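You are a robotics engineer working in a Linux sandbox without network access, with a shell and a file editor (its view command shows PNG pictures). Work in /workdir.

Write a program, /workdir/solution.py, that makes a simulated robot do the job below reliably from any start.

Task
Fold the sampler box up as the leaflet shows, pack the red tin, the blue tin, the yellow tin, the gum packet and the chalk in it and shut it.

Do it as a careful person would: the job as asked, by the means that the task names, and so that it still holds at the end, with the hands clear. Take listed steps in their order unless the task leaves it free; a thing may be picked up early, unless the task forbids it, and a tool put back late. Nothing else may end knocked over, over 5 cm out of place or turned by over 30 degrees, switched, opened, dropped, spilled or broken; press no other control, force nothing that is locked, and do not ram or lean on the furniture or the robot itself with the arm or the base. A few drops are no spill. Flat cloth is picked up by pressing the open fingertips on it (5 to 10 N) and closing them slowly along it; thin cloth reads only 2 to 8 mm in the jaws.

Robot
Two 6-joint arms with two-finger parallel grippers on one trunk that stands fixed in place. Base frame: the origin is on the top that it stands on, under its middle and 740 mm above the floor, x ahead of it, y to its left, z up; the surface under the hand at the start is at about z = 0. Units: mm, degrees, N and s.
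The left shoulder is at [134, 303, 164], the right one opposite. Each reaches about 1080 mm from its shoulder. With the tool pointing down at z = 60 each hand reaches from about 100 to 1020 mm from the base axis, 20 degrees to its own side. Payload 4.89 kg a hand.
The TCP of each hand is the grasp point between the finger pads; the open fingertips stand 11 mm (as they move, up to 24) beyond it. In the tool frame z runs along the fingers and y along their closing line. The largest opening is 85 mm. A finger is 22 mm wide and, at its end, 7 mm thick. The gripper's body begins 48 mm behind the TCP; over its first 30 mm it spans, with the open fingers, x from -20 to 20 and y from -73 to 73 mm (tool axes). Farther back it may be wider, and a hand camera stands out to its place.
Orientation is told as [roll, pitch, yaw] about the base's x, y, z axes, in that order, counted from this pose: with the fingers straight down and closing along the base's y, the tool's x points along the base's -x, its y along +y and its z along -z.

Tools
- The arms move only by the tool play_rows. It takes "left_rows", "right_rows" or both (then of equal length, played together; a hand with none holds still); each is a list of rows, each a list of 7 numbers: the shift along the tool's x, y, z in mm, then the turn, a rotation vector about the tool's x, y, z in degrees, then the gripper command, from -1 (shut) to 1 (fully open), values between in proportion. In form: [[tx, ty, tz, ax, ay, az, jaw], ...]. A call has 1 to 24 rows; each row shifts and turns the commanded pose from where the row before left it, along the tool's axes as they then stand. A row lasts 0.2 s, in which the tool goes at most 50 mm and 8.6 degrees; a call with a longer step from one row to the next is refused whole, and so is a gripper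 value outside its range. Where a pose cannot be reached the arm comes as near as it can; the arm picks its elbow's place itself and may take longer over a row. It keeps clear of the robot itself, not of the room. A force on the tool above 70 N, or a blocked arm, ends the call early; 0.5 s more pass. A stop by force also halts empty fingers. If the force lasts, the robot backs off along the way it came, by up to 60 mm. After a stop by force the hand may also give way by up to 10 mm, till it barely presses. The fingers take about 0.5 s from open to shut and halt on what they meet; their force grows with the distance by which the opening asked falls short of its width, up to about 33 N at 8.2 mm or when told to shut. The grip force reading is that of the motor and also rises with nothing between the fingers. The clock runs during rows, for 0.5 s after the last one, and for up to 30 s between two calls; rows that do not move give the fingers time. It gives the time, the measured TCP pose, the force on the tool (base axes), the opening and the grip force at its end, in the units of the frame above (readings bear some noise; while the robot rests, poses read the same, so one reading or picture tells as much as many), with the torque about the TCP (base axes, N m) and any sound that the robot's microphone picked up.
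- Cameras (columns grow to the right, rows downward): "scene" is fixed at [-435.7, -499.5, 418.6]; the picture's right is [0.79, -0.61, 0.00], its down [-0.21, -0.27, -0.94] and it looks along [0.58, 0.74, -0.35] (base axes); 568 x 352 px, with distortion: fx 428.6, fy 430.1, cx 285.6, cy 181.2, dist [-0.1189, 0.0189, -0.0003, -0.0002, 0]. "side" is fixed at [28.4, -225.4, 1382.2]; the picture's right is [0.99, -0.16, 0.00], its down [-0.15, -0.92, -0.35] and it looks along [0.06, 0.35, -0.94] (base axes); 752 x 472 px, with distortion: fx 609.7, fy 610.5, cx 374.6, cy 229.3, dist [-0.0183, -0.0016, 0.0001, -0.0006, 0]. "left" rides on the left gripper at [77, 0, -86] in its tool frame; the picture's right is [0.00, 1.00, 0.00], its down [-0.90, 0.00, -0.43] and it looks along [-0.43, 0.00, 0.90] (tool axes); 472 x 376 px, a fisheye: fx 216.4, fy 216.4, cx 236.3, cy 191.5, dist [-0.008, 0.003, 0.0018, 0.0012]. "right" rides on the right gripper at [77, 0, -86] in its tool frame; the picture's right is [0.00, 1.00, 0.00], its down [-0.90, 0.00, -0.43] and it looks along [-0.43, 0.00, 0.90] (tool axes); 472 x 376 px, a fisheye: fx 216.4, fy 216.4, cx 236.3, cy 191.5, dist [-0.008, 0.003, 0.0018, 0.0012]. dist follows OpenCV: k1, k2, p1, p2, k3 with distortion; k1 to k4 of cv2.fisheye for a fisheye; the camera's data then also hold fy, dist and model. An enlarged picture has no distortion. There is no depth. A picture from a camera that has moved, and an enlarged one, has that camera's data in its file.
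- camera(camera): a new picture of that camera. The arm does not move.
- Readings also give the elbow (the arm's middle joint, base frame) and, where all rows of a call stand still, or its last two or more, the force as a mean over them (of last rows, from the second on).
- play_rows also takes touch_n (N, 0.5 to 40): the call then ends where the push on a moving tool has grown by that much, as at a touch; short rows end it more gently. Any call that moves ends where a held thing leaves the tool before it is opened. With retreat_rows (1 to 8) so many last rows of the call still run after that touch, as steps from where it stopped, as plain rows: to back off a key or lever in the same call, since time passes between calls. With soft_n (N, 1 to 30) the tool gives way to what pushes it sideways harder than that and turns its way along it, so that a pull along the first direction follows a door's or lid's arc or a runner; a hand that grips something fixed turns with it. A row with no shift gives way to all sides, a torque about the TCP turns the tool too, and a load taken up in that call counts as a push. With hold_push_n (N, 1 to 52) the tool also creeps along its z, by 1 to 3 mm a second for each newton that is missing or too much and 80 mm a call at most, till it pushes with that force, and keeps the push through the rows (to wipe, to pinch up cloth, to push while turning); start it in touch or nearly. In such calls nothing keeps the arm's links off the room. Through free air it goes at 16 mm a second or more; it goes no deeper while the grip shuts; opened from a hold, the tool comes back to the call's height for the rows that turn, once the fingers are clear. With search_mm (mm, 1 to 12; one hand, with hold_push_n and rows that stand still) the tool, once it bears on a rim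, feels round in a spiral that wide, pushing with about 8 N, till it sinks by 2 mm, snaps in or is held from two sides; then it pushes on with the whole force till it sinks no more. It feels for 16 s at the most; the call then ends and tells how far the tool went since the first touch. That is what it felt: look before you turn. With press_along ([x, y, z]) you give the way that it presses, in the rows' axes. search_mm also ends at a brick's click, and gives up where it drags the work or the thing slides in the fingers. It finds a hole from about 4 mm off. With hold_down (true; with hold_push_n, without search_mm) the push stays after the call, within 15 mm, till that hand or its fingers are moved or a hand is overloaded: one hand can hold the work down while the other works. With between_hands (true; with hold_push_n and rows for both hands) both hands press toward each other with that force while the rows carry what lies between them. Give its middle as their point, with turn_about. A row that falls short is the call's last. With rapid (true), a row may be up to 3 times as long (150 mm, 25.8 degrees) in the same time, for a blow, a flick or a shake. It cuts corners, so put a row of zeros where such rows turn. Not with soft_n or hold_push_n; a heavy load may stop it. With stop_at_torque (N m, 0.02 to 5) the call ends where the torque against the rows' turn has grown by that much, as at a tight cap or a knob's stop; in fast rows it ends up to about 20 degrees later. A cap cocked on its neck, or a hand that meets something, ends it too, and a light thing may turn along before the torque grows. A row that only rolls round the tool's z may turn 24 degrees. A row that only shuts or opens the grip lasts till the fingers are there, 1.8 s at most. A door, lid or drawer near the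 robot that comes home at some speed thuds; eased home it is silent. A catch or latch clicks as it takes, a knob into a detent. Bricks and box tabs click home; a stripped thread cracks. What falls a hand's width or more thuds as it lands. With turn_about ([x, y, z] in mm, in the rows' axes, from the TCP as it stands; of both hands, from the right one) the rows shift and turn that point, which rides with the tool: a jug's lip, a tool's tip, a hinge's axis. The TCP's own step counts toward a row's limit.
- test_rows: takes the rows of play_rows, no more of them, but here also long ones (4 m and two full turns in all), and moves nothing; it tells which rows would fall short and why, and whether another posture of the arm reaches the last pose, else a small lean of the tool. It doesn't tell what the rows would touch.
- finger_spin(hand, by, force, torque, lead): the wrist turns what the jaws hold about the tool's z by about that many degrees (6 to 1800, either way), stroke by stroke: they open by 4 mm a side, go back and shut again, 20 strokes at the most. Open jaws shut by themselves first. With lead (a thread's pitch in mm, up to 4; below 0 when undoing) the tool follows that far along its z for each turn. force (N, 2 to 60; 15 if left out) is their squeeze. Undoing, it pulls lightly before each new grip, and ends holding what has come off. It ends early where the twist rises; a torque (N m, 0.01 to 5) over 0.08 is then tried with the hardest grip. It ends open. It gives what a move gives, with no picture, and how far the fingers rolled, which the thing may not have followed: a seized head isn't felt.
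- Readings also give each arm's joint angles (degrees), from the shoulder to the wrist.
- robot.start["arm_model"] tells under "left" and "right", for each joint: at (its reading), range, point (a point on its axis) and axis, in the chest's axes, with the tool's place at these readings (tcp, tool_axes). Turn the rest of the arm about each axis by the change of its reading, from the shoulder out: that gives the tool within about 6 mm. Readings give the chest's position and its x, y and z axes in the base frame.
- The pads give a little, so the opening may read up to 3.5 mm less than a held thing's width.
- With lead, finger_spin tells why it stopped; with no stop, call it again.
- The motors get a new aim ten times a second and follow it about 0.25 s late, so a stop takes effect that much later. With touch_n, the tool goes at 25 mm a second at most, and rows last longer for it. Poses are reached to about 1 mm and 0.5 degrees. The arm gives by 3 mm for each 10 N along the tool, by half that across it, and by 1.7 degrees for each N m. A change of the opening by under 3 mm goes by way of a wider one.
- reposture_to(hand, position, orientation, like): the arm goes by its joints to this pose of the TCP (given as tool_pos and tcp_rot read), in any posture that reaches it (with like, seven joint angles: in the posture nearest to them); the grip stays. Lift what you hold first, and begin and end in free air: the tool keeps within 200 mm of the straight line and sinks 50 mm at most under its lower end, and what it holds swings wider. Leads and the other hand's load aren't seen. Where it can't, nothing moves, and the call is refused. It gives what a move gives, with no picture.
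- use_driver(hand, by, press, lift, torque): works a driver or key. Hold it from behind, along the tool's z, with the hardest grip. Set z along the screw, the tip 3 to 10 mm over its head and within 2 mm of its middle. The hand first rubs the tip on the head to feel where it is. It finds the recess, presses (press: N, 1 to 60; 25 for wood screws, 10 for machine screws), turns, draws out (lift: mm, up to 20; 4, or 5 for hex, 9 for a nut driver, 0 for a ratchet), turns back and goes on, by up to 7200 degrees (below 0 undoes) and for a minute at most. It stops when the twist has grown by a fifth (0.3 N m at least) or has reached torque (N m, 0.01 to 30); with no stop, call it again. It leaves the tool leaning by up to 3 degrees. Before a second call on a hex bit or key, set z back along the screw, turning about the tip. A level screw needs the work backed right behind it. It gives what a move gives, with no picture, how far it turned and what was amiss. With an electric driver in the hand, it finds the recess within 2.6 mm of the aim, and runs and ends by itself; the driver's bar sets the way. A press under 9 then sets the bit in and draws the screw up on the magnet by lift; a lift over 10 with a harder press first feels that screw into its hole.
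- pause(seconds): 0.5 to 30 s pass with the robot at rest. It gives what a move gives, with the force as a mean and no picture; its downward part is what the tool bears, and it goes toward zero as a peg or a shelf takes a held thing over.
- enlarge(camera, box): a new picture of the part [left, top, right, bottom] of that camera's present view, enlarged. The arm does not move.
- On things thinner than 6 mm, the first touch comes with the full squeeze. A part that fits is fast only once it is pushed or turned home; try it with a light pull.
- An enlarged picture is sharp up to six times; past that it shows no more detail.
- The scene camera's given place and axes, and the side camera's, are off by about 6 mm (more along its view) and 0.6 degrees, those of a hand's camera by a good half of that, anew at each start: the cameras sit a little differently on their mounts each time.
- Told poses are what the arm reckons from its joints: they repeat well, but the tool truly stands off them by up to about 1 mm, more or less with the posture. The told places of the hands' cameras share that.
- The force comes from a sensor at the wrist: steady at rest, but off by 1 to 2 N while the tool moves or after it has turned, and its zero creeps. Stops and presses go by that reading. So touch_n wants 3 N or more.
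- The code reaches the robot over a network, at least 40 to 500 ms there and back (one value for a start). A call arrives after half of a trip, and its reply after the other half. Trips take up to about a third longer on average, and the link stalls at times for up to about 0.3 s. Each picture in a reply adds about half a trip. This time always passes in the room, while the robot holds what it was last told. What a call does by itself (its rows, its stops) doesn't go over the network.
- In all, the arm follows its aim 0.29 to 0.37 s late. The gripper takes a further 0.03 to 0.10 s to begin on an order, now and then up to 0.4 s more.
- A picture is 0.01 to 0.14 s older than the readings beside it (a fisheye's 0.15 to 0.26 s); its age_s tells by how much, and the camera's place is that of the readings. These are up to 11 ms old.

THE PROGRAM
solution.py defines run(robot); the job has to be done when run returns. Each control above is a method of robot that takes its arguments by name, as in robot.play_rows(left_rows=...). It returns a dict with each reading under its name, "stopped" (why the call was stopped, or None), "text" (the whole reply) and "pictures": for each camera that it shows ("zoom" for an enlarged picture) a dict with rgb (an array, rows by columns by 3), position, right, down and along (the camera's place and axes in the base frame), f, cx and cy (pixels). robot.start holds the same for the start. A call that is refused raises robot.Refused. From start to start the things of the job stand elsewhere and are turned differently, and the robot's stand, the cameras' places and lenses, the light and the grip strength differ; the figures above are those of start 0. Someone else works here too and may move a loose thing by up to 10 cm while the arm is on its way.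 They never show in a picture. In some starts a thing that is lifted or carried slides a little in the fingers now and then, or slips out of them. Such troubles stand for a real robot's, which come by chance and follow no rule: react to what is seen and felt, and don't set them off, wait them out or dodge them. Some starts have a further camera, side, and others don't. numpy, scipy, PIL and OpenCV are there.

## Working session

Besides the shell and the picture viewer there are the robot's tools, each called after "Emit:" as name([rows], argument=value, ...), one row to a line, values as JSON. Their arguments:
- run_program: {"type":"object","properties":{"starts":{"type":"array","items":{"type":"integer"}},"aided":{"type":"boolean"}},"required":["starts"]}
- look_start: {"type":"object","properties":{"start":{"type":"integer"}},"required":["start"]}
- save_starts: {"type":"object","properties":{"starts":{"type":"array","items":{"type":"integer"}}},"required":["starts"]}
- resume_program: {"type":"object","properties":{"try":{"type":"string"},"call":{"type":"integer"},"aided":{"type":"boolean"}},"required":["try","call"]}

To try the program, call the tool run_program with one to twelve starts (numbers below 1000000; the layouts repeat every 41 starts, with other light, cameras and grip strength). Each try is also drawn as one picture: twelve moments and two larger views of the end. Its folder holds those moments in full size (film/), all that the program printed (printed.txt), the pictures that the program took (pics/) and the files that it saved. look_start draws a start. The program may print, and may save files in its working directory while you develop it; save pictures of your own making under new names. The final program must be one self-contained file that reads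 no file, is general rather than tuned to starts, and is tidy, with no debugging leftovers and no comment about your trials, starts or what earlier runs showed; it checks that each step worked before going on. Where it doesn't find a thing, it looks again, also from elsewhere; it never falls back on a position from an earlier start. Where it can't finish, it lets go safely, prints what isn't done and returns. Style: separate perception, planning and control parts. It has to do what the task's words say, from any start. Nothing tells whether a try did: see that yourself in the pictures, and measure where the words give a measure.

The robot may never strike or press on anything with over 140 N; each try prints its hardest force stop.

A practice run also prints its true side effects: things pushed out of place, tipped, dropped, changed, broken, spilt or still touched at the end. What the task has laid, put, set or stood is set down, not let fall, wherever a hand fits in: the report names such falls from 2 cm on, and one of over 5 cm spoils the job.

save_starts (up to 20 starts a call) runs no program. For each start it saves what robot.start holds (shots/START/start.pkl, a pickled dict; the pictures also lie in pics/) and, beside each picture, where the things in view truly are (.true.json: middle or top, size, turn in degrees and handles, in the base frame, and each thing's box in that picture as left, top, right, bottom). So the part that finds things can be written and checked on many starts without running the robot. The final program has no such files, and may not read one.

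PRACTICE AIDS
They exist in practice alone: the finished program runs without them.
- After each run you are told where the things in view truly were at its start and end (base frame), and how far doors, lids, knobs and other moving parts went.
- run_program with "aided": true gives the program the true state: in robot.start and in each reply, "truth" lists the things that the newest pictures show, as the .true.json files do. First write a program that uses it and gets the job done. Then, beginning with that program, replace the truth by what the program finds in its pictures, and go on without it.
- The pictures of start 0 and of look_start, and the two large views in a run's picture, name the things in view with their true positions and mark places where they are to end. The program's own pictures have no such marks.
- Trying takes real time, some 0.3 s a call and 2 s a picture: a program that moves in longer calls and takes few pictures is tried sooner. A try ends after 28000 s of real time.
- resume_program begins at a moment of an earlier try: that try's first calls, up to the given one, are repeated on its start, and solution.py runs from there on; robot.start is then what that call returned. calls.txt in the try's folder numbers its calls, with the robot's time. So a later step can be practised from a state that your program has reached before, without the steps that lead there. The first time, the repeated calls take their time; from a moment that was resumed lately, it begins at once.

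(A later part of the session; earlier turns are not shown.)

```bash
cd /workdir && cat src/c_plan.py src/c_strokes.py
```

```text
# ----------------------------------------------------------------------------
# Planning: the arms as capsules, and ways through free air
# ----------------------------------------------------------------------------

SHOULDER = {"left": np.array([60.0, 420, 164]), "right": np.array([60.0, -420, 164])}
MIRROR = {"left": -1, "right": 1}
JOINT_RANGE = np.array([[-170, 170], [-95, 112], [2, 159], [-66, 273], [15, 165], [-175, 175]])
MM_PER_DEGREE = np.array([3, 3, 7, 3, 3, 2])
# Foot, shoulder, upper arm, elbow, forearm, three wrist links, knuckles, two fingers, camera.
LINK_RADIUS = np.array([85, 85, 80, 55, 38, 40, 40, 40, 18, 13, 13, 20.0])
MAST = np.array([[[0, 0, 0], [0, 0, 40]], [[-85, 0, 85], [45, 0, 85]], [[0, 0, 90], [-220, 0, 1000]]], float)
MAST_RADIUS = np.array([55, 27, 21.0])
# Where the hands wait: clear of each other, with both cameras on the work.
STANDBY = {"left": tip_at([-130, 230, 235], tool_axes(270)), "right": tip_at([180, 170, 235], tool_axes(90))}
ASIDE = {"left": tip_at([-250, 230, 235], tool_axes(270, 15, 180)), "right": tip_at([280, 60, 260], tool_axes(90))}


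def stack(poses):
    return Pose(*(np.array(part, float) for part in zip(*poses)))


def joints(hand, pose):
    """Inverse kinematics (elbow up) of one pose or of a stack of poses."""
    side, z = MIRROR[hand], pose.R[..., 2]
    wrist = pose.p - 242 * z - SHOULDER[hand]
    swing = np.arctan2(wrist[..., 1], wrist[..., 0])
    swing = swing - side * np.arcsin(np.minimum(134 / np.hypot(wrist[..., 0], wrist[..., 1]), 1))
    out = np.stack([np.cos(swing), np.sin(swing), 0 * swing], -1)
    pitch = np.arctan2(dot(z, out), z[..., 2]) - np.pi / 2
    stub = out * np.sin(pitch)[..., None] + Z * np.cos(pitch)[..., None]
    far, high = dot(wrist - 100 * stub, out), (wrist - 100 * stub)[..., 2]
    elbow = np.arccos(np.clip((far ** 2 + high ** 2 - 425 ** 2 - 392 ** 2) / (2 * 425 * 392), -1, 1))
    lift = np.arctan2(far, high) - np.arctan2(392 * np.sin(elbow), 425 + 392 * np.cos(elbow))
    bend = np.arccos(np.clip(side * dot(z, np.cross(Z, out)), -1, 1))
    roll = side * np.arctan2(dot(pose.R[..., 0], np.cross(stub, z)), -dot(pose.R[..., 0], stub))
    q = wrap(np.degrees(np.stack([side * swing, lift, elbow, lift + elbow + np.pi / 2 - pitch, bend, roll], -1)))
    q[..., 3] = wrap(q[..., 3] - 103) + 103
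    return q


def links(hand, q, gap=0):
    """Forward kinematics: the tool's pose and the end points of the links' capsules."""
    side, origin = MIRROR[hand], SHOULDER[hand]
    swing, lift, elbow, nod, bend, roll = np.radians(np.moveaxis(q, -1, 0))[..., None]
    out = X * np.cos(swing) + side * Y * np.sin(swing)
    across = side * np.cross(Z, out)
    upper, fore, stub, ahead = (out * np.sin(a) + Z * np.cos(a) for a in
                                (lift, lift + elbow, lift + elbow - nod + np.pi / 2, lift + elbow - nod + np.pi))
    shoulder, knee = origin + 138 * across, origin + 7 * across + 425 * upper
    wrist1 = knee + 392 * fore
    wrist2 = wrist1 + 127 * across
    wrist3 = wrist2 + 100 * stub
    z = across * np.cos(bend) + ahead * np.sin(bend)
    x = np.cross(stub, z) * np.sin(side * roll) - stub * np.cos(roll)
    y = np.cross(z, x)
    tcp, half = wrist3 + 242 * z, np.asarray(gap)[..., None] / 2
    ends = [(origin - 130 * Z + 0 * x, origin + 20 * Z + 0 * x), (shoulder - 100 * across, shoulder + 20 * across),
            (shoulder, shoulder + 400 * upper), (knee + 20 * across, knee + 140 * across), (knee + 10 * fore, wrist1),
            (wrist1 - 20 * across, wrist1 + 120 * across), (wrist2 - 20 * stub, wrist3), (wrist3 - 20 * z, tcp - 100 * z),
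            (tcp - (48 + 0.15 * half) * y - 66 * z, tcp + (48 + 0.15 * half) * y - 66 * z),
            (tcp + (half + 14) * y - 24 * z, tcp + (half + 3) * y + 12 * z),
            (tcp - (half + 14) * y - 24 * z, tcp - (half + 3) * y + 12 * z),
            (tcp + 40 * x - 115 * z, tcp + 82 * x - 98 * z)]
    return Pose(tcp, np.stack([x, y, z], -1), gap), np.stack([np.stack(pair, -2) for pair in ends], -3)


def between_arms(first, second):
    return least_gap(first, LINK_RADIUS, second, LINK_RADIUS)


def leeway(hand, q, gap=0):
    """How far one arm is from its joints' ends, itself, the mast and the table; and its capsules."""
    body, r = links(hand, q, gap)[1], LINK_RADIUS
    bulk = [5, 6, 7, 11]
    margins = [
        (np.minimum(q - JOINT_RANGE[:, 0], JOINT_RANGE[:, 1] - q) * MM_PER_DEGREE).min(-1),
        least_gap(body[..., :3, :, :], r[:3], body[..., 5:, :, :], r[5:]),
        least_gap(body[..., 4:5, :, :], r[4:5], body[..., 8:, :, :], r[8:]),
        least_gap(body[..., 2:, :, :], r[2:], MAST, MAST_RADIUS),
        (body[..., 2].min(-1) - r)[..., bulk].min(-1),
    ]
    return np.min(margins, 0), body


def free_way(hand, start, goal, other, apart, hurdles=None):
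    """Poses that take a hand from start to goal clear of everything, or None."""
    other_body = links(OTHER[hand], joints(OTHER[hand], other), other.gap)[1]
    gap = max(start.gap, goal.gap)

    def room(q):
        margin, body = leeway(hand, q, gap)
        margin = np.minimum(margin, between_arms(body, other_body))
        x, y, z = np.moveaxis(body[..., 4:, :, :], -1, 0)
        over_things = z + 28 - np.where((y > -110) & ((y < 480) | (x > 240)), 65, 170)
        off_leaflet = np.maximum(0.82 * (345 + 0.7 * z - x), z - 265)
        margin = np.minimum(margin, (np.minimum(over_things, off_leaflet).min(-1) - LINK_RADIUS[4:]).min(-1))
        if hurdles is not None:
            margin = np.minimum(margin, least_gap(body[..., 4:, :, :], LINK_RADIUS[4:], hurdles, np.zeros(len(hurdles))))
        return margin

    ends = joints(hand, stack([start, goal]))
    at_ends = room(ends)
    if between_arms(links(hand, ends[1], goal.gap)[1], other_body) < apart:
        return None

    def passable(q):
        near = np.abs(q[:, None] - ends).max(-1)
        return room(q) >= np.minimum(28, (at_ends - 4 + 0.4 * near).min(-1))

    def line(a, b, stride):
        return np.linspace(a, b, int(np.abs(b - a).max() / stride) + 2)

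    chance = np.random.RandomState(0)
    for count in (0, 40, 160):
        spread = np.array([25, 15, 20, 25, 25, 30]) * chance.uniform(0.1, 0.6 + count / 100, (count, 1))
        vias = ends[0] + chance.rand(count, 1) * (ends[1] - ends[0]) + chance.randn(count, 6) * spread
        nodes = np.vstack([ends, vias[passable(vias)]]) if count else ends
        length = np.linalg.norm((nodes[:, None] - nodes) * [2, 2, 2, 1, 1, 0.7], axis=-1)
        queue, reached = [(0, 0, [0])], set()
        while queue:
            _, gone, way = heapq.heappop(queue)
            if way[-1] in reached or (len(way) > 1 and not passable(line(*nodes[way[-2:]], 2.5)).all()):
                continue
            if way[-1] == 1:
                q = np.vstack([line(nodes[a], nodes[b], 0.5)[1:] for a, b in zip(way, way[1:])])
                return thinned(start, links(hand, q, goal.gap)[0]) + [goal]
            reached.add(way[-1])
            for node in set(range(len(nodes))) - reached:
                farther = gone + length[way[-1], node]
                heapq.heappush(queue, (farther + 1.5 * length[node, 1], farther, way + [node]))
    return None


def thinned(start, dense):
    """Of a dense stack of poses, those that lie about one row apart."""
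    kept = [start]
    for p, axes in zip(dense.p, dense.R):
        if np.linalg.norm(p - kept[-1].p) > 34 or np.trace(kept[-1].R.T @ axes) < 1 + 2 * cos(6.8):
            kept.append(Pose(p, axes, dense.gap))
    return kept[1:]


def roomiest(place, hand, strokes, holds=None):
    """Choose among strokes of one hand, and holds of the other, given in the box's frame.

    Earlier ones are preferred while they have ample room. Gives the room and the indices.
    """
    ample = 35
    work = stack([stack([s[i] for i in np.linspace(0, len(s) - 1, 7).astype(int)]) for s in strokes])
    work_room, work_body = leeway(hand, joints(hand, place.pose(work)), work.gap)
    work_room = np.minimum(work_room.min(1), ample)
    if holds is None:
        return work_room.max(), work_room.argmax(), None
    hold = stack([stack(h) for h in holds])
    hold_room, hold_body = leeway(OTHER[hand], joints(OTHER[hand], place.pose(hold)), hold.gap)
    hold_room = np.minimum(hold_room.min(1), ample)
    best, promise = (-np.inf, 0, 0), work_room.copy()
    for _ in range(10):
        i = promise.argmax()
        rivals = np.flatnonzero(hold_room > best[0])
        if work_room[i] <= best[0] or not len(rivals):
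            break
        room = between_arms(work_body[i][:, None], hold_body[rivals, -1][None]).min(0)
        room = np.minimum(np.minimum(room, hold_room[rivals]), work_room[i])
        if room.max() > best[0]:
            best = (room.max(), i, rivals[room.argmax()])
            promise = np.minimum(work_room, between_arms(work_body, hold_body[best[2], -1]).min(1))
        work_room[i] = -np.inf
        promise[work_room <= best[0]] = -np.inf
    return best


def clear_of_walls(box, hand, holds):
    """Those holds in which the hand does not lean on a panel that stands."""
    standing = [name for name, ring in corners(box.angles).items() if ring[:, 2].max() > 15]
    if not standing:
        return holds
    walls = box.place.point(skeleton(box.angles, standing))
    body = links(hand, joints(hand, box.place.pose(stack([hold[-1] for hold in holds]))))[1]
    room = least_gap(body[:, 7:], LINK_RADIUS[7:], walls, np.zeros(len(walls)))
    return [hold for hold, margin in zip(holds, room) if margin >= min(10, room.max())]


def best_alone(strokes):
    """The roomiest of some strokes of the right hand, given in the base frame, while the left one is aside."""
    return strokes[roomiest(Place(0, 0, 0), "right", strokes, [[ASIDE["left"]]])[1]]


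def box_room(spots, points, things):
    """For the box at each spot: how far its points are from the left arm's foot, the mast and the things' board.

    Card that lies flat slides under the robot's feet.
    """
    raised = spots[:, None] + points[points[:, 2] > CARD]
    along = MAST[:, 1] - MAST[:, 0]
    offset = raised[..., None, :] - MAST[:, 0]
    offset -= along * np.clip(dot(offset, along) / dot(along, along), 0, 1)[..., None]
    room = np.minimum((np.linalg.norm(offset, axis=-1) - MAST_RADIUS).min(-1),
                      np.linalg.norm((raised - SHOULDER["left"])[..., :2], axis=-1) - 108).min(-1)
    row = np.array(sorted(things, key=lambda foot: foot[1]))
    for middle in [*row, *(row[1:] + row[:-1]) / 2]:
        room = np.minimum(room, np.linalg.norm((spots[:, None] + points - middle)[..., :2], axis=-1).min(-1) - 46)
    return room


def panel_points(angles):
    edges = skeleton(angles, PANELS)
    return np.unique(np.linspace(edges[:, 0], edges[:, 1], 4, endpoint=False).reshape(-1, 3).round(), axis=0)


SPOTS = np.stack(np.meshgrid(np.arange(-70, 126, 5.0), np.arange(130, 256, 5.0), 0), -1).reshape(-1, 3)


def box_route(box, goal, things):
    """Places through which the box slides and turns to `goal`, with as much room as may be."""
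    points = panel_points(box.angles)
    yaws = np.linspace(box.place.yaw, goal.yaw, max(int(abs(goal.yaw - box.place.yaw) / 3), 8))[1:-1]
    stride = ((SPOTS[:, None] - SPOTS) ** 2).sum(-1)
    cost, came_from = ((SPOTS - box.place.point([0, 0, 0])) ** 2).sum(-1), []
    for yaw in yaws:
        cost = cost + 25 * np.maximum(12 - box_room(SPOTS, Place(0, 0, yaw).along(points), things), 0) ** 2
        if yaw != yaws[-1]:
            came_from.append((cost + stride).argmin(1))
            cost = (cost + stride).min(1)
    way = [(cost + ((SPOTS - goal.point([0, 0, 0])) ** 2).sum(-1)).argmin()]
    for earlier in came_from[::-1]:
        way.insert(0, earlier[way[0]])
    return [Place(*SPOTS[i, :2], yaw) for i, yaw in zip(way, yaws)] + [goal]


def place_for_first_side(place, edge, things):
    """The nearest place, at the blank's own turn, where its first side and the finger that lifts it have room."""
    sweep = np.vstack([panel_points({("side", 1): angle}) for angle in (15, 50, 90, 120, 148)] + [[[160, 0, 5]]])
    room = np.minimum(box_room(SPOTS, place.along(sweep), things), SPOTS[:, 0] - edge - 30)
    way = np.linalg.norm(SPOTS - place.point([0, 0, 0]), axis=-1)
    worth = np.minimum(room, 14) - 0.02 * way - 0.1 * np.maximum(SPOTS[:, 0] - 50, 0)
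    return Place(*SPOTS[worth.argmax(), :2], place.yaw)


def place_for_front(edge, things):
    """With the front toward the things, as far out as leaves room for a finger between it and their board."""
    places = [Place(max(x, edge + 98), 188, -96) for x in range(26, 7, -2)]
    roomy = (place for place in places if box_room(place.point([[0, 0, 0]]), place.along([[0, 211, 5]]), things)[0] > 1)
    return next(roomy, places[-1])


def risen(pose):
    """Straight above a pose, and higher than the leaflet."""
    return shifted(pose, max(345 - pose.p[2], 1) * Z)


def viewpoints(hand, target):
    """Poses from which a hand's camera sees the target from several sides and heights."""
    toward = {"left": 200, "right": 0}[hand]
    poses = [tip_at(target + out * bearing(toward) + height * Z, tool_axes(toward + yaw, lean, toward))
             for yaw, height, out, lean in ((0, 220, 90, 20), (45, 115, 60, 25), (110, 125, 50, 20), (180, 220, 40, 15))]
    return [pose for pose in poses if leeway(hand, joints(hand, pose))[0] > 20]


def lookouts(spots, place):
    """Poses of the right hand from which to look at some spots, then all over the table and into the box."""
    spots = list(spots) + [(300, y, 0) for y in (200, 400, 550, 30)] + [place.point([0, 0, 0]), (200, 350, 0), (200, 50, 0)]
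    for spot in spots:
        poses = [tip_at(np.array([min(spot[0], 300), spot[1] - 30 - 4 * lean, 170]), tool_axes(90, lean, 270), WIDEST)
                 for lean in (0, 15, 30, 42)]
        yield poses[np.argmax(np.minimum(leeway("right", joints("right", stack(poses)), WIDEST)[0], 30))]


# ----------------------------------------------------------------------------
# Planning: the strokes that fold the card, in the box's frame
# ----------------------------------------------------------------------------

HOVER = 75
# The end of the shut fingers, in tool axes from the middle of their tips.
FINGER_CORNERS = np.array([[x * HALF_FINGER, y * half, z] for x in (1, -1) for y in (1, -1)
                           for half, z in ((6.5, 0), (12.5, -6))])


class Crease(namedtuple("Crease", "u v out width juts", defaults=[False])):
    """A level crease: where it is worked, its panel's bearing and width, and whether that juts over the table's edge."""

    def point(self, radius, angle, under=0):
        """A point at `radius` from the crease, `under` behind the middle of the panel raised by `angle`."""
        return (np.array([self.u, self.v, CARD / 2]) + (radius * cos(angle) + under * sin(angle)) * bearing(self.out)
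                + (radius * sin(angle) - under * cos(angle)) * Z)


SIDES = {s: Crease(81.3 * s, -30, 90 - 90 * s, 47.7) for s in (1, -1)}
WINGS = {s: Crease(77.4 * s, -236, 90 - 90 * s, 37.6, True) for s in (1, -1)}
FLAP = Crease(0, -283.1, 270, 37.9, True)
FRONT = Crease(0, 81.8, 90, 100.2)
BACK = Crease(0, -81.8, 270, 201.3)


def holds_at(points, leans=(0, 15, 30, 40)):
    """Ways to press on the card with the shut fingers: each a pose above it and one in touch."""
    holds = []
    for lean, point, toward, flip in itertools.product(leans, points, range(0, 360, 20), (0, 180)):
        if flip == 0 or lean == 15:
            touch = tip_at([*point, 3], tool_axes(toward + flip, lean, toward), x=bool(lean) * -cos(flip) * HALF_FINGER)
            holds.append([shifted(touch, HOVER * Z), touch])
    return holds


def lifting_course(crease, start, end):
    """Where the edge of a finger goes that bears on a panel's edge, takes it up and pushes it on to `end`."""
    points, drop = [], 6 if crease.juts else min(start / 3, 6)
    for angle in np.linspace(start, end, int((end - start) * crease.width / 230) + 2):
        bite = np.interp(angle, [0, 20, 55, 80], [5.5, 8.5, 9, 11])
        points.append(crease.point(crease.width - bite, angle, 1.5) - np.interp(angle, [30, 80], [drop + 0.5, 0]) * Z)
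    beside = points[0] + 12 * bearing(crease.out)
    return [beside + (max(HOVER, beside[2] + 30) - beside[2]) * Z, beside] + points


def lifting_strokes(crease, start, end, tilts):
    """The ways to go that course with the side of the shut fingers."""
    strokes = []
    for tilt, flip in itertools.product(tilts, (180, 0)):
        axes = turn(bearing(crease.out), tilt) @ tool_axes(crease.out + flip)
        strokes.append([tip_at(point + 6 * abs(sin(tilt)) * (not crease.juts) * Z, axes, x=cos(flip) * HALF_FINGER)
                        for point in lifting_course(crease, start, end)])
    return strokes


def ear_strokes(side, end, start, angle):
    """The shut fingers sweep an ear round its upright crease, at its foot so that the side wall does not tip."""
    strokes = []
    for lean, aside, flip in itertools.product((15, 22, 30, 8), (15, 30, 0, 45, -15), (0, 180)):
        if flip and lean > 15:
            continue
        toward = end * (90 - side * aside)
        axes, poses = tool_axes(toward + flip, lean, toward), []
        outline = FINGER_CORNERS @ axes.T
        foot = np.array([side * 81.3, end * 78.3, 6 - outline[:, 2].min()])
        for a in np.linspace(min(start, 0) - 25, angle, 19):
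            along, face = np.array([-side * sin(a), end * cos(a), 0]), np.array([side * cos(a), end * sin(a), 0])
            poses.append(tip_at(foot + 41 * along + (1.5 - (outline @ face).min()) * face, axes))
        strokes.append([shifted(poses[0], 65 * Z + 8 * side * X)] + poses)
    return strokes


def on_inner_wall(radius, angle):
    """A point on the outer face of the inner wall, rolled by `angle` over the top of the upright front wall."""
    return np.array([0, 81.8 - 5.9 * sin(angle / 2) - radius * sin(angle) + 1.5 * cos(angle),
                     50.4 + 5.9 * cos(angle / 2) + radius * cos(angle) + 1.5 * sin(angle)])


def front_stroke(start):
    """Raise the front wall by the edge of the inner wall, then lay the inner wall over."""
    points = lifting_course(FRONT, start, 90) + [on_inner_wall(np.interp(a, [0, 72], [34, 41]), a) for a in range(12, 73, 10)]
    leans = np.interp(range(-len(points), 0), [-29, -3], [0, 18])
    return [tip_at(point, tool_axes(270, lean, 90), x=-HALF_FINGER) for point, lean in zip(points, leans)]


def straddling_stroke():
    """From the end of the front stroke: turn the jaws across the wall and go down over it."""
    top = on_inner_wall(41, 85)[2]
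    course = ((48, top, 0), (68, top, 42), (67, 47, 40), (66, 42, 37), (68, 34, 32), (71, 24, 26))
    return [tip_at([0, 52, top], tool_axes(270))] + [tip_at([0, v, z], tool_axes(180), gap) for v, z, gap in course]


def pinching_strokes():
    """From there: pinch the wall flat, leaning away to leave room for the other hand."""
    course = ((73, 16, 23), (75, 13, 20), (77, 11, 14), (78.8, 10, 0), (78.8, 10, 0), (78.8, 6, 0))
    return [[tip_at([0, v, z + HALF_FINGER * sin(lean)], tool_axes(180, lean, 0), gap) for v, z, gap in course]
            for lean in (10, 15, 20, 25)]


def latching_presses():
    """The fingertips' end on top of the rolled wall: each a pose above it and one in touch."""
    touches = [tip_at([u, 75, 54 + 6.5 * sin(lean)], tool_axes(toward + spin, lean, toward))
               for lean in (15, 22, 30) for u in (-50, -62) for toward in range(0, 360, 20) for spin in (90, 270)]
    return [[shifted(touch, 45 * Z), touch] for touch in touches]


def dragging_touches():
    return [tip_at([u, 0, CARD], tool_axes(yaw), WIDEST) for u in (40, 70, 100, 115) for yaw in (180, 0)]


def side_grips():
    return [tip_at([82.5, v, 24], tool_axes(yaw, lean, 90), 34)
            for lean in (0, 10, 17, 23, 28) for v in (0, 25, 45) for yaw in (90, 270)]


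def front_grips():
    return [tip_at([u, 78.8, 24], tool_axes(yaw), 34) for u in (0, 30, 50) for yaw in (180, 0)]


def slots_for(things):
    """A place in the box for each thing. Those that lie farthest off go where a leaning hand has most room."""
    for_tins, for_packets = iter([(-48, 22), (0, 22), (48, 22)]), iter([(-35, -38), (35, -38)])
    return {name: next(for_tins if name.endswith("tin") else for_packets)
            for name in sorted(things, key=lambda name: -things[name].foot[1])}


def packing_strokes(kind, sighting, slot, place):
    """Ways to take a thing and set it in its slot: on it, then from above it to above the slot, and in the slot.

    A hand that leans reaches farther; the thing stays level, for the lean is about the jaws' closing line.
    """
    strokes = []
    turns = (90, 75, 105) if kind.length == kind.width else (wrap(sighting.yaw - 90, 180) + 90,)
    for lean, yaw, flip in itertools.product((0, 10, 20, 30, 38, 45), turns, (0, 180)):
        if 42 * sin(lean) / cos(lean) + 20 / cos(lean) > 76 - slot[0]:
            continue
        grip = tip_at([9 * sin(lean), 0, 4 + HALF_FINGER * sin(lean)], tool_axes(flip, lean, 180), kind.width)
        take = shifted(Place(0, 0, yaw).pose(grip), sighting.foot)
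        put = place.pose(shifted(Place(0, 0, 180).pose(grip), [*slot, CARD]))
        above, over = shifted(take, (HOVER - sighting.foot[2]) * Z), shifted(put, (HOVER - CARD) * Z)
        strokes.append([take] + [between(above, over, share) for share in np.linspace(0, 1, 5)] + [put])
    return strokes


def on_lid(back, lid, along, inward, u=0):
    """A point `along` the lid from its crease and `inward` of it, for these angles of back wall and lid."""
    return np.array([u, -81.8 - 48.8 * cos(back) - along * cos(back + lid) + inward * sin(back + lid),
                     1.5 + 48.8 * sin(back) + along * sin(back + lid) + inward * cos(back + lid)])


def raising_strokes():
    """A slanting finger gets under the lid where it juts over the table's edge, and raises it with the back wall."""
    strokes = []
    for last, toward in itertools.product((35, 45, 55), (270, 285, 300)):
        course = [(BACK.point(176, a), np.interp(a, [0, 90], [60, last])) for a in range(-12, 91, 6)]
        course += [(on_lid(90, a, 127, -1.5), last) for a in range(6, 37, 6)]
        poses = [tip_at(point, tool_axes(toward, lean, toward), x=HALF_FINGER) for point, lean in course]
        strokes.append([shifted(poses[0], 130 * Z - 50 * Y), shifted(poses[0], -50 * Y)] + poses)
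    return strokes


def raising_holds():
    """Pressing on the floor so far forward that the flap does not meet the hand."""
    touch = tip_at([0, 36, CARD], tool_axes(270, 28, 90), x=HALF_FINGER)
    return [[shifted(touch, HOVER * Z), touch]]


def tucking_angles(back, lid):
    """Angles of back wall and lid until the wings are well inside.

    The lid's crease is bent from the outset, for then the push goes down and the box does not slide.
    """
    knots = np.array([(back, lid), (back + 4, 36), (70, 37), (90, 38), (90, 54), (90, 69)])
    return np.vstack([knots[0]] + [np.linspace(a, b, 4)[1:] for a, b in zip(knots, knots[1:])])


def tucking_strokes(side, back, lid, wing):
    """The long edge of a fingertip bears on a wing's edge, presses it in past square and takes the lid down by it."""
    def beside(fold, off):
        return on_lid(back, lid, 108, 37.6 * sin(fold) - 12, side * (78.9 + 37.6 * cos(fold) + off))

    course = [beside(wing, 10)] + [beside(fold, 0) for fold in np.linspace(wing, 90, 4)]
    course += [on_lid(*angles, 108, 25, side * 73) for angles in tucking_angles(back, lid)]
    strokes = []
    for lean, pitch, spin in itertools.product((50, 58, 44), (-10, 5, -25), (90, 270)):
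        axes = turn(-X, pitch) @ turn(Y, side * lean) @ tool_axes(spin)
        outline = FINGER_CORNERS @ axes.T
        lead = outline[(side * outline[:, 0] + 0.1 * outline[:, 1]).argmin()]
        strokes.append([tip_at(point - lead, axes) for point in course])
    return strokes


def shutting_strokes(lid):
    """A fingertip on top of the lid takes it down from this angle."""
    course = [on_lid(90, angle, 118, -1.5, 10) for angle in np.linspace(lid - 8, 92.7, 14)]
    return [[tip_at(point, tool_axes(yaw, 15, 0), x=-cos(yaw) * HALF_FINGER) for point in [course[0] + 50 * Z] + course]
            for yaw in (0, 180)]
```

```bash
cd /workdir && cat src/d_ctrl.py src/dbg.py opts.py exp.py
```

```text
# ----------------------------------------------------------------------------
# Control
# ----------------------------------------------------------------------------

class Arms:
    """Moves the hands along poses in the base frame and keeps track of what they were told."""

    def __init__(self, robot):
        self.robot = robot
        self.reading = robot.start
        self.aim = {hand: self.measured(hand) for hand in HANDS}
        self.tare = {hand: np.zeros(3) for hand in HANDS}
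        self.hurdles = None
        self.sounds = ""

    def call(self, control, **arguments):
        try:
            reply = getattr(self.robot, control)(**arguments)
        except self.robot.Refused as refusal:
            raise Trouble(f"{control} was refused: {refusal}")
        self.reading = {**self.reading, **reply}
        self.sounds += str(reply.get("heard") or "")
        return reply

    def measured(self, hand):
        axes = Rotation.from_euler("xyz", self.reading[hand + "_tcp_rot"], degrees=True).as_matrix() @ FINGERS_DOWN
        return Pose(np.array(self.reading[hand + "_tool_pos"], float), axes,
                    min(self.reading[hand + "_finger_gap"], WIDEST))

    def force(self, hand):
        return np.array(self.reading[hand + "_ft_force"]) - self.tare[hand]

    def rebase(self, hand):
        self.aim[hand] = self.measured(hand)._replace(gap=self.aim[hand].gap)

    def rows(self, stations, step, swing):
        """Yield (a row for each hand, their poses after it, the number of stations passed)."""
        here = dict(self.aim)
        for done, goals in enumerate(stations):
            moves = {hand: np.r_[goal.p - here[hand].p,
                                 Rotation.from_matrix(here[hand].R.T @ goal.R).as_rotvec(degrees=True),
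                                 goal.gap - here[hand].gap] for hand, goal in goals.items()}
            count = 1 + int(max(max(np.linalg.norm(m[:3]) / step, np.linalg.norm(m[3:6]) / swing) for m in moves.values()))
            for i in range(count):
                row = {}
                for hand, move in moves.items():
                    (p, axes, gap), part = here[hand], move / count
                    row[hand] = np.r_[axes.T @ part[:3], part[3:6], np.clip(2 * (gap + part[6]) / WIDEST - 1, -1, 1)].tolist()
                    here[hand] = Pose(p + part[:3], axes @ turn(part[3:6], 1), gap + part[6])
                yield row, dict(here), done + (i == count - 1)

    def together(self, courses, step=46, swing=8.4, guard=None):
        """Take the hands through their poses side by side, `step` mm and `swing` degrees a row at the most.

        With `guard` the move is given up where the push grows by that much.
        """
        stations = [dict(zip(courses, poses)) for poses in zip(*courses.values())]
        while stations:
            rows, passed, done = zip(*itertools.islice(self.rows(stations, step, swing), 24))
            self.call("play_rows", **{hand + "_rows": [row[hand] for row in rows] for hand in courses},
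                      **({"touch_n": guard} if guard else {}))
            off = [max(np.linalg.norm(self.measured(hand).p - poses[hand].p) for hand in courses) for poses in passed]
            stopped = self.reading["stopped"] or (off[-1] > 25 and "the aim was not reached")
            if not stopped:
                self.aim, stations = passed[-1], stations[done[-1]:]
                continue
            for hand in courses:
                self.rebase(hand)
            if "left the tool" not in stopped:
                raise Trouble("a move was stopped: " + stopped)
            stations = stations[done[np.argmin(off)]:]

    def follow(self, hand, poses, step=46, swing=8.4, guard=None):
        self.together({hand: poses}, step, swing, guard)

    def approach(self, hand, pose):
        """Go warily to a pose just short of touch, take out what is left of the way, and zero the force there."""
        self.follow(hand, [pose], 20, guard=12)
        for _ in range(3):
            if np.linalg.norm(self.measured(hand).p - pose.p) < 0.4:
                break
            self.rebase(hand)
            self.follow(hand, [pose])
        self.wait(0.5)
        self.tare[hand] = np.array(self.reading[hand + "_ft_force"])

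    def shift(self, hand, by, step=46):
        self.follow(hand, [shifted(self.aim[hand], by)], step)

    def jaws(self, hand, gap):
        self.follow(hand, [self.aim[hand]._replace(gap=gap)] * 2)

    def wait(self, seconds):
        self.call("pause", seconds=seconds)

    def press(self, hand, direction, newtons, reach):
        """Advance until the hand pushes with that force. Tells whether it did within `reach`."""
        gone = 0
        while gone < reach:
            missing = newtons + self.force(hand) @ direction
            if missing < 0.15 * newtons:
                return True
            stride = np.clip(missing / 4.5, 0.7, 7)
            self.shift(hand, direction * stride, 3)
            gone += stride
        return False

    def lower(self, hand, pose):
        """Lower what the hand holds until it stands. Tells how far above the pose that was."""
        try:
            self.follow(hand, [shifted(pose, -Z)], 4, guard=5)
        except Trouble:
            self.rebase(hand)
        return self.measured(hand).p[2] - pose.p[2]

    def bring(self, steady=False, **goals):
        """Take the hands through free air to their goals. Unless `steady`, a hand in the way steps aside first."""
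        plans = [[(hand, goals[hand]) for hand in order] for order in itertools.permutations(goals)]
        for refuge, hand in itertools.product(() if steady else (STANDBY, ASIDE), HANDS):
            plans.append([(hand, refuge[hand]._replace(gap=self.aim[hand].gap))]
                         + [(h, goals[h]) for h in (OTHER[hand], hand) if h in goals])
        for apart, plan in itertools.product((28, 18, 8), plans):
            at, ways = dict(self.aim), []
            for hand, goal in plan:
                ways.append(free_way(hand, at[hand], goal, at[OTHER[hand]], apart, self.hurdles))
                if ways[-1] is None:
                    break
                at[hand] = goal
            else:
                for (hand, _), way in zip(plan, ways):
                    self.rebase(hand)
                    self.follow(hand, way)
                return
        raise Trouble("there is no free way for the hands")


class Eyes:
    """Takes pictures with the hands' cameras and keeps what is known of their mounts."""

    def __init__(self, arms):
        self.arms = arms
        self.mounts = {hand: np.zeros(6) for hand in HANDS}

    def look(self, hands=HANDS):
        self.arms.wait(0.5)
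        poses = {hand: self.arms.measured(hand) for hand in HANDS}
        bodies = {hand: links(hand, joints(hand, pose), pose.gap)[1] for hand, pose in poses.items()}
        return [View(hand, self.arms.call("camera", camera=hand)["pictures"][hand], self.mounts[hand],
                     (np.vstack([bodies[hand][:-1], bodies[OTHER[hand]], MAST]),
                      np.r_[LINK_RADIUS[:-1], LINK_RADIUS, MAST_RADIUS])) for hand in hands]




# ---- debugging harness
import builtins, time, pickle, traceback
np.set_printoptions(suppress=True,precision=1,linewidth=200)
LOG=[]; REC=[]; G={'shown':{}}
def log(*a):
    if LOG: builtins.print(G['spy'].n,*a,file=open('log.txt','a'))
    else: builtins.print(G['spy'].n,*a)
def print(*a):
    log('PRINT',*a); G['prints']=G.get('prints',0)+1
    if LOG and G['prints']>MAXFAIL: raise SystemError('enough')
KEY={'front wall':'front','wall top':'top','inner wall':'inner','back wall':'back','lid':'lid','lid flap':'flap'}
for w_,s_ in(('left',1),('right',-1)): KEY.update({w_+' side':('side',s_),w_+' lid wing':('wing',s_),w_+' front ear':('ear',s_,1),w_+' back ear':('ear',s_,-1)})
def short(k): return k if isinstance(k,str) else k[0][0]+''.join('+-'[i<0] for i in k[1:])
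class Spy:
    def __init__(s,r): s.r=r; s.start=r.start; s.Refused=r.Refused; s.A={}; s.n=0; s.T={}; s.items=[]; s.place=None; s.note(r.start); s.box()
    def note(s,r):
        for t in r.get('truth') or []:
            n=t['name']
            if n=='sampler box': s.T['base']=t
            elif n[12:] in KEY: s.T[KEY[n[12:]]]=t; s.A[KEY[n[12:]]]=t['now']
            elif n in('tin','chalk','gum packet'): s.items.append(t)
    def box(s):
        if 'base' in s.T: t=s.T['base']; s.place=Place(*t['centre'][:2],wrap(t['yaw']-180)); s.tilt=t['tilt']
        if s.place is None: return None
        F=frames(s.A); K=[k for k in s.T if k!='base' and (isinstance(k,str) or k[0]=='side')]
        L=[F[PANELS[k].parent][0]@[*PANELS[k].hinge,1.5]+F[PANELS[k].parent][1] for k in K]; W=[s.T[k]['pivot'] for k in K]
        if 'base' in s.T: L.append([0,0,1.5]); W.append(s.T['base']['centre'])
        if len(L)>1: s.place=Place(*optimize.least_squares(lambda x:np.r_[(Place(*x).point(L)-W)[:,:2].ravel(),(x[2]-s.place.yaw)*('base' in s.T)],s.place).x)
        return Box(s.place,{k:v for k,v in s.A.items() if abs(v)>2})
    def __getattr__(s,k):
        def f(**kw):
            r=getattr(s.r,k)(**kw); s.n+=1; s.last=r
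            if k=='camera': s.note(r); r['pictures'][kw['camera']]['n']=s.n
            elif k=='play_rows':
                s.T={}; s.items=[]
                if r.get('stopped') or r.get('heard'): log('  !!',str(r.get('stopped'))[:150],r.get('heard'),[np.array(r[h+'_ft_force']) for h in HANDS if h+'_rows' in kw])
            return r
        return f
def record(tag,views,**kw):
    REC.append(dict(tag=tag,n=G['spy'].n,views=[(v.hand,v.picture.get('n'),v.mount,v.blockers) for v in views],**{k:(tuple(v[0]),v[1]) if isinstance(v,Box) else v for k,v in kw.items()}))
def diff(est,true):
    if est is None: return 'NONE'
    if true is None: return diff(est,est).split('|')[0]
    new={k:v for k,v in true.angles.items() if abs(v-G.setdefault('shown',{}).get(k,0))>2.5}; G['shown'].update(new)
    bad={k:est.angles.get(k,0)-true.angles.get(k,0) for k in PANELS if k in G['spy'].T}
    return f"{np.array(true.place)} "+' '.join(f'{short(k)}={v:.0f}' for k,v in new.items())+f" | err {np.array(est.place)-true.place} "+' '.join(f'{short(k)}:{v:.0f}' for k,v in bad.items() if abs(v)>3)
_relocate=relocate
def relocate(box,views,edge,ranges):
    true=G['spy'].box(); t=time.process_time(); j=G['job']
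    record('survey',views,prior=box,edge=edge,ranges=ranges,true=true,things={k:tuple(v) for k,v in j.things.items()})
    if TRUTH: log('S',diff(box,true)); return Box(true.place,{**{k:0 for k in box.angles},**true.angles})
    try: est=_relocate(box,views,edge,ranges)
    except Trouble: log('S LOST',diff(box,true)); raise
    REC[-1]['est']=(tuple(est.place),est.angles); log('S',diff(est,true),f'{time.process_time()-t:.0f}s'); return est
def hook(cls,name):
    def deco(f):
        old=getattr(cls,name); setattr(cls,name,lambda *a,**k:f(old,*a,**k))
    return deco
@hook(Eyes,'look')
def _(old,s,*a): G['views']=old(s,*a); return G['views']
@hook(Job,'__init__')
def _(old,s,robot):
    old(s,robot); G['job']=s
    if STATE:
        s.edge=STATE['edge']; s.box=Box(Place(*STATE['box'][0]),STATE['box'][1]); s.believe(); s.eyes.mounts={h:np.array(m) for h,m in STATE['mounts'].items()}
        s.things={k:Sighting(np.array(v[0]),v[1]) for k,v in STATE['things'].items()}; s.slots=slots_for(s.things); robot.n=STATE["n"]; robot.A=dict(s.box.angles); robot.place=s.box.place
        if s.box.angles.get('inner',0)>80: s.arms.sounds='click'
@hook(Job,'steps')
def _(old,s):
    def w(n,f): return n,lambda:(log('STEP',n,'t=%.0f'%s.arms.reading['clock']),f())
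    return [w(*x) for x in old(s)[FIRST:LAST]]
@hook(Job,'glance')
def _(old,s):
    try: old(s)
    except Trouble:
        log('  GLANCE says moved',G['spy'].box() and round(G['spy'].place.offset(s.box.place)))
        if not TRUTH: raise
    finally: true=G['spy'].box(); record('glance',G['views'],prior=s.box,true=true)
    if TRUTH and true.place.offset(s.box.place)>8: raise Trouble('truth: moved')
@hook(Job,'find_blank')
def _(old,s):
    V=[]; look=s.eyes.look; s.eyes.look=lambda *a:(lambda v:(V.extend(v),v)[1])(look(*a))
    try: old(s)
    finally: del s.eyes.look; true=G['spy'].box(); record('blank',V,true=true)
    log('BLANK',diff(s.box,true),'edge',s.edge,*s.eyes.mounts.values())
    if TRUTH: s.box=true
_find=find_thing
def find_thing(view,kind,place):
    r=_find(view,kind,place); name=[k for k in THINGS if THINGS[k] is kind][0]; C=[t for t in G['spy'].items if t['name'] in name]
    ring=np.array([15*bearing(a)+9*Z for a in range(0,360,20)]); true=None
    for t in C:
        if 'tin' not in name or view.at(np.float32(kind.colour(view)),ring+t['centre']).mean()>.25: true=Sighting(np.array([*t['centre'][:2],t['foot_top_z'][0]],float),t['yaw'])
    record('thing',[view],name=name,place=tuple(place),item=true and tuple(true),found=r and tuple(r),prior=G['job'].box)
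    if r and true:
        e=np.r_[r.foot-true.foot,wrap(r.yaw-true.yaw,180)*('tin' not in name)]
        if np.abs(e).max()>4 and not TRUTH: log('  thing',name,r.foot,'err',e)
    return true if TRUTH else r
@hook(Arms,'press')
def _(old,s,hand,d,n,reach):
    p=s.aim[hand].p; r=old(s,hand,d,n,reach)
    if VERBOSE or not r: log('   press',hand[0],n,'went %.1f'%np.linalg.norm(s.aim[hand].p-p),'F',s.force(hand),r)
    return r
_route=box_route
def box_route(box,goal,things):
    R=_route(box,goal,things); P=panel_points(box.angles); m=[box_room(p.point([[0,0,0]]),p.along(P),things)[0] for p in R]; i=np.argmin(m)
    if m[i]<3 or VERBOSE: log('   route room %.0f at'%m[i],np.array(R[i]),'x',min(p.x for p in R),max(p.x for p in R))
    return R
_roomiest=roomiest
def roomiest(*a):
    r=_roomiest(*a)
    if r[0]<18: log('   room',a[1],round(r[0]))
    return r
def say(h,tag=''):
    arms=G['job'].arms; place=G['job'].box.place; m=arms.measured(h); B=turn(Z,place.yaw)
    log('  ',tag,h[0],'tip',place.local(m.p+m.R[:,2]*tip_reach(m.gap)),'err',(m.p-arms.aim[h].p)@B,'F',arms.force(h)@B,'gap',m.gap)
def tru(cams=HANDS):
    for c in cams: G['spy'].camera(camera=c)
    b=G['spy'].box(); log('  T',diff(b,b).split('|')[0])
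_run=run
def run(robot):
    LOG.append(1); G['spy']=spy=Spy(robot); t=time.time()
    try: _run(spy)
    except SystemError: pass
    except Exception: log(traceback.format_exc()[-900:])
    log('END t=%.0f real %.0f'%(G['job'].arms.reading['clock'],time.time()-t)); pickle.dump(REC,open('rec.pkl','wb'))
import sys,pickle,glob,numpy as np
o=dict(TRUTH='0',FIRST='0',LAST='99',VERBOSE='0',STATE='None',MAXFAIL='3'); o.update(a.split('=') for a in sys.argv[1:])
def plain(x):
    if isinstance(x,dict): return {k:plain(v) for k,v in x.items()}
    if isinstance(x,(list,tuple,np.ndarray)): return [plain(v) for v in x]
    return x if isinstance(x,int) else round(float(x),3)
if 'R' in o:
    r,n=o.pop('R').split(':'); R=[x for x in pickle.load(open('/workdir/runs/'+r+'/rec.pkl','rb')) if x['tag']=='survey' and x['n']<=int(n)][-1]
    o['STATE']=repr(plain(dict(n=int(n),edge=R['edge'],box=R.get('est') or R['true'],mounts={v[0]:v[2] for v in R['views']},things=R['things'])))
for k,v in o.items(): print(k,'=',v)
if o.get('EXP'): print(open('/workdir/exp.py').read()); print("Job.steps=lambda s:[('exp',lambda:exp(s,s.arms))]")
def exp(j,arms):
    h='right'; place=j.box.place; sp=G['spy']
    for k in HANDS: arms.aim[k]=arms.aim[k]._replace(gap=0)
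    def T():
        sp.camera(camera='right'); A=sp.A; tip=corners(A)['tab',1][2]; say(h,f"{A.get('front')} {A.get('top')} {A.get('inner')} e {A['ear',1,1]} s {A['side',1]} tab {tip[1:]} g {arms.reading['right_finger_force']}")
    T()
    S=straddling_stroke(); arms.follow(h,[place.pose(p) for p in S[:4]],4); T()
    for p in S[4:]+pinching_strokes()[3]: arms.follow(h,[place.pose(p)],4); T()
    for v,z in((78.8,12),(78.8,16),(78.8,20),(81,20)):
        arms.follow(h,[place.pose(tip_at([0,v,z+4],tool_axes(180,25,0),0))],4); T()
```

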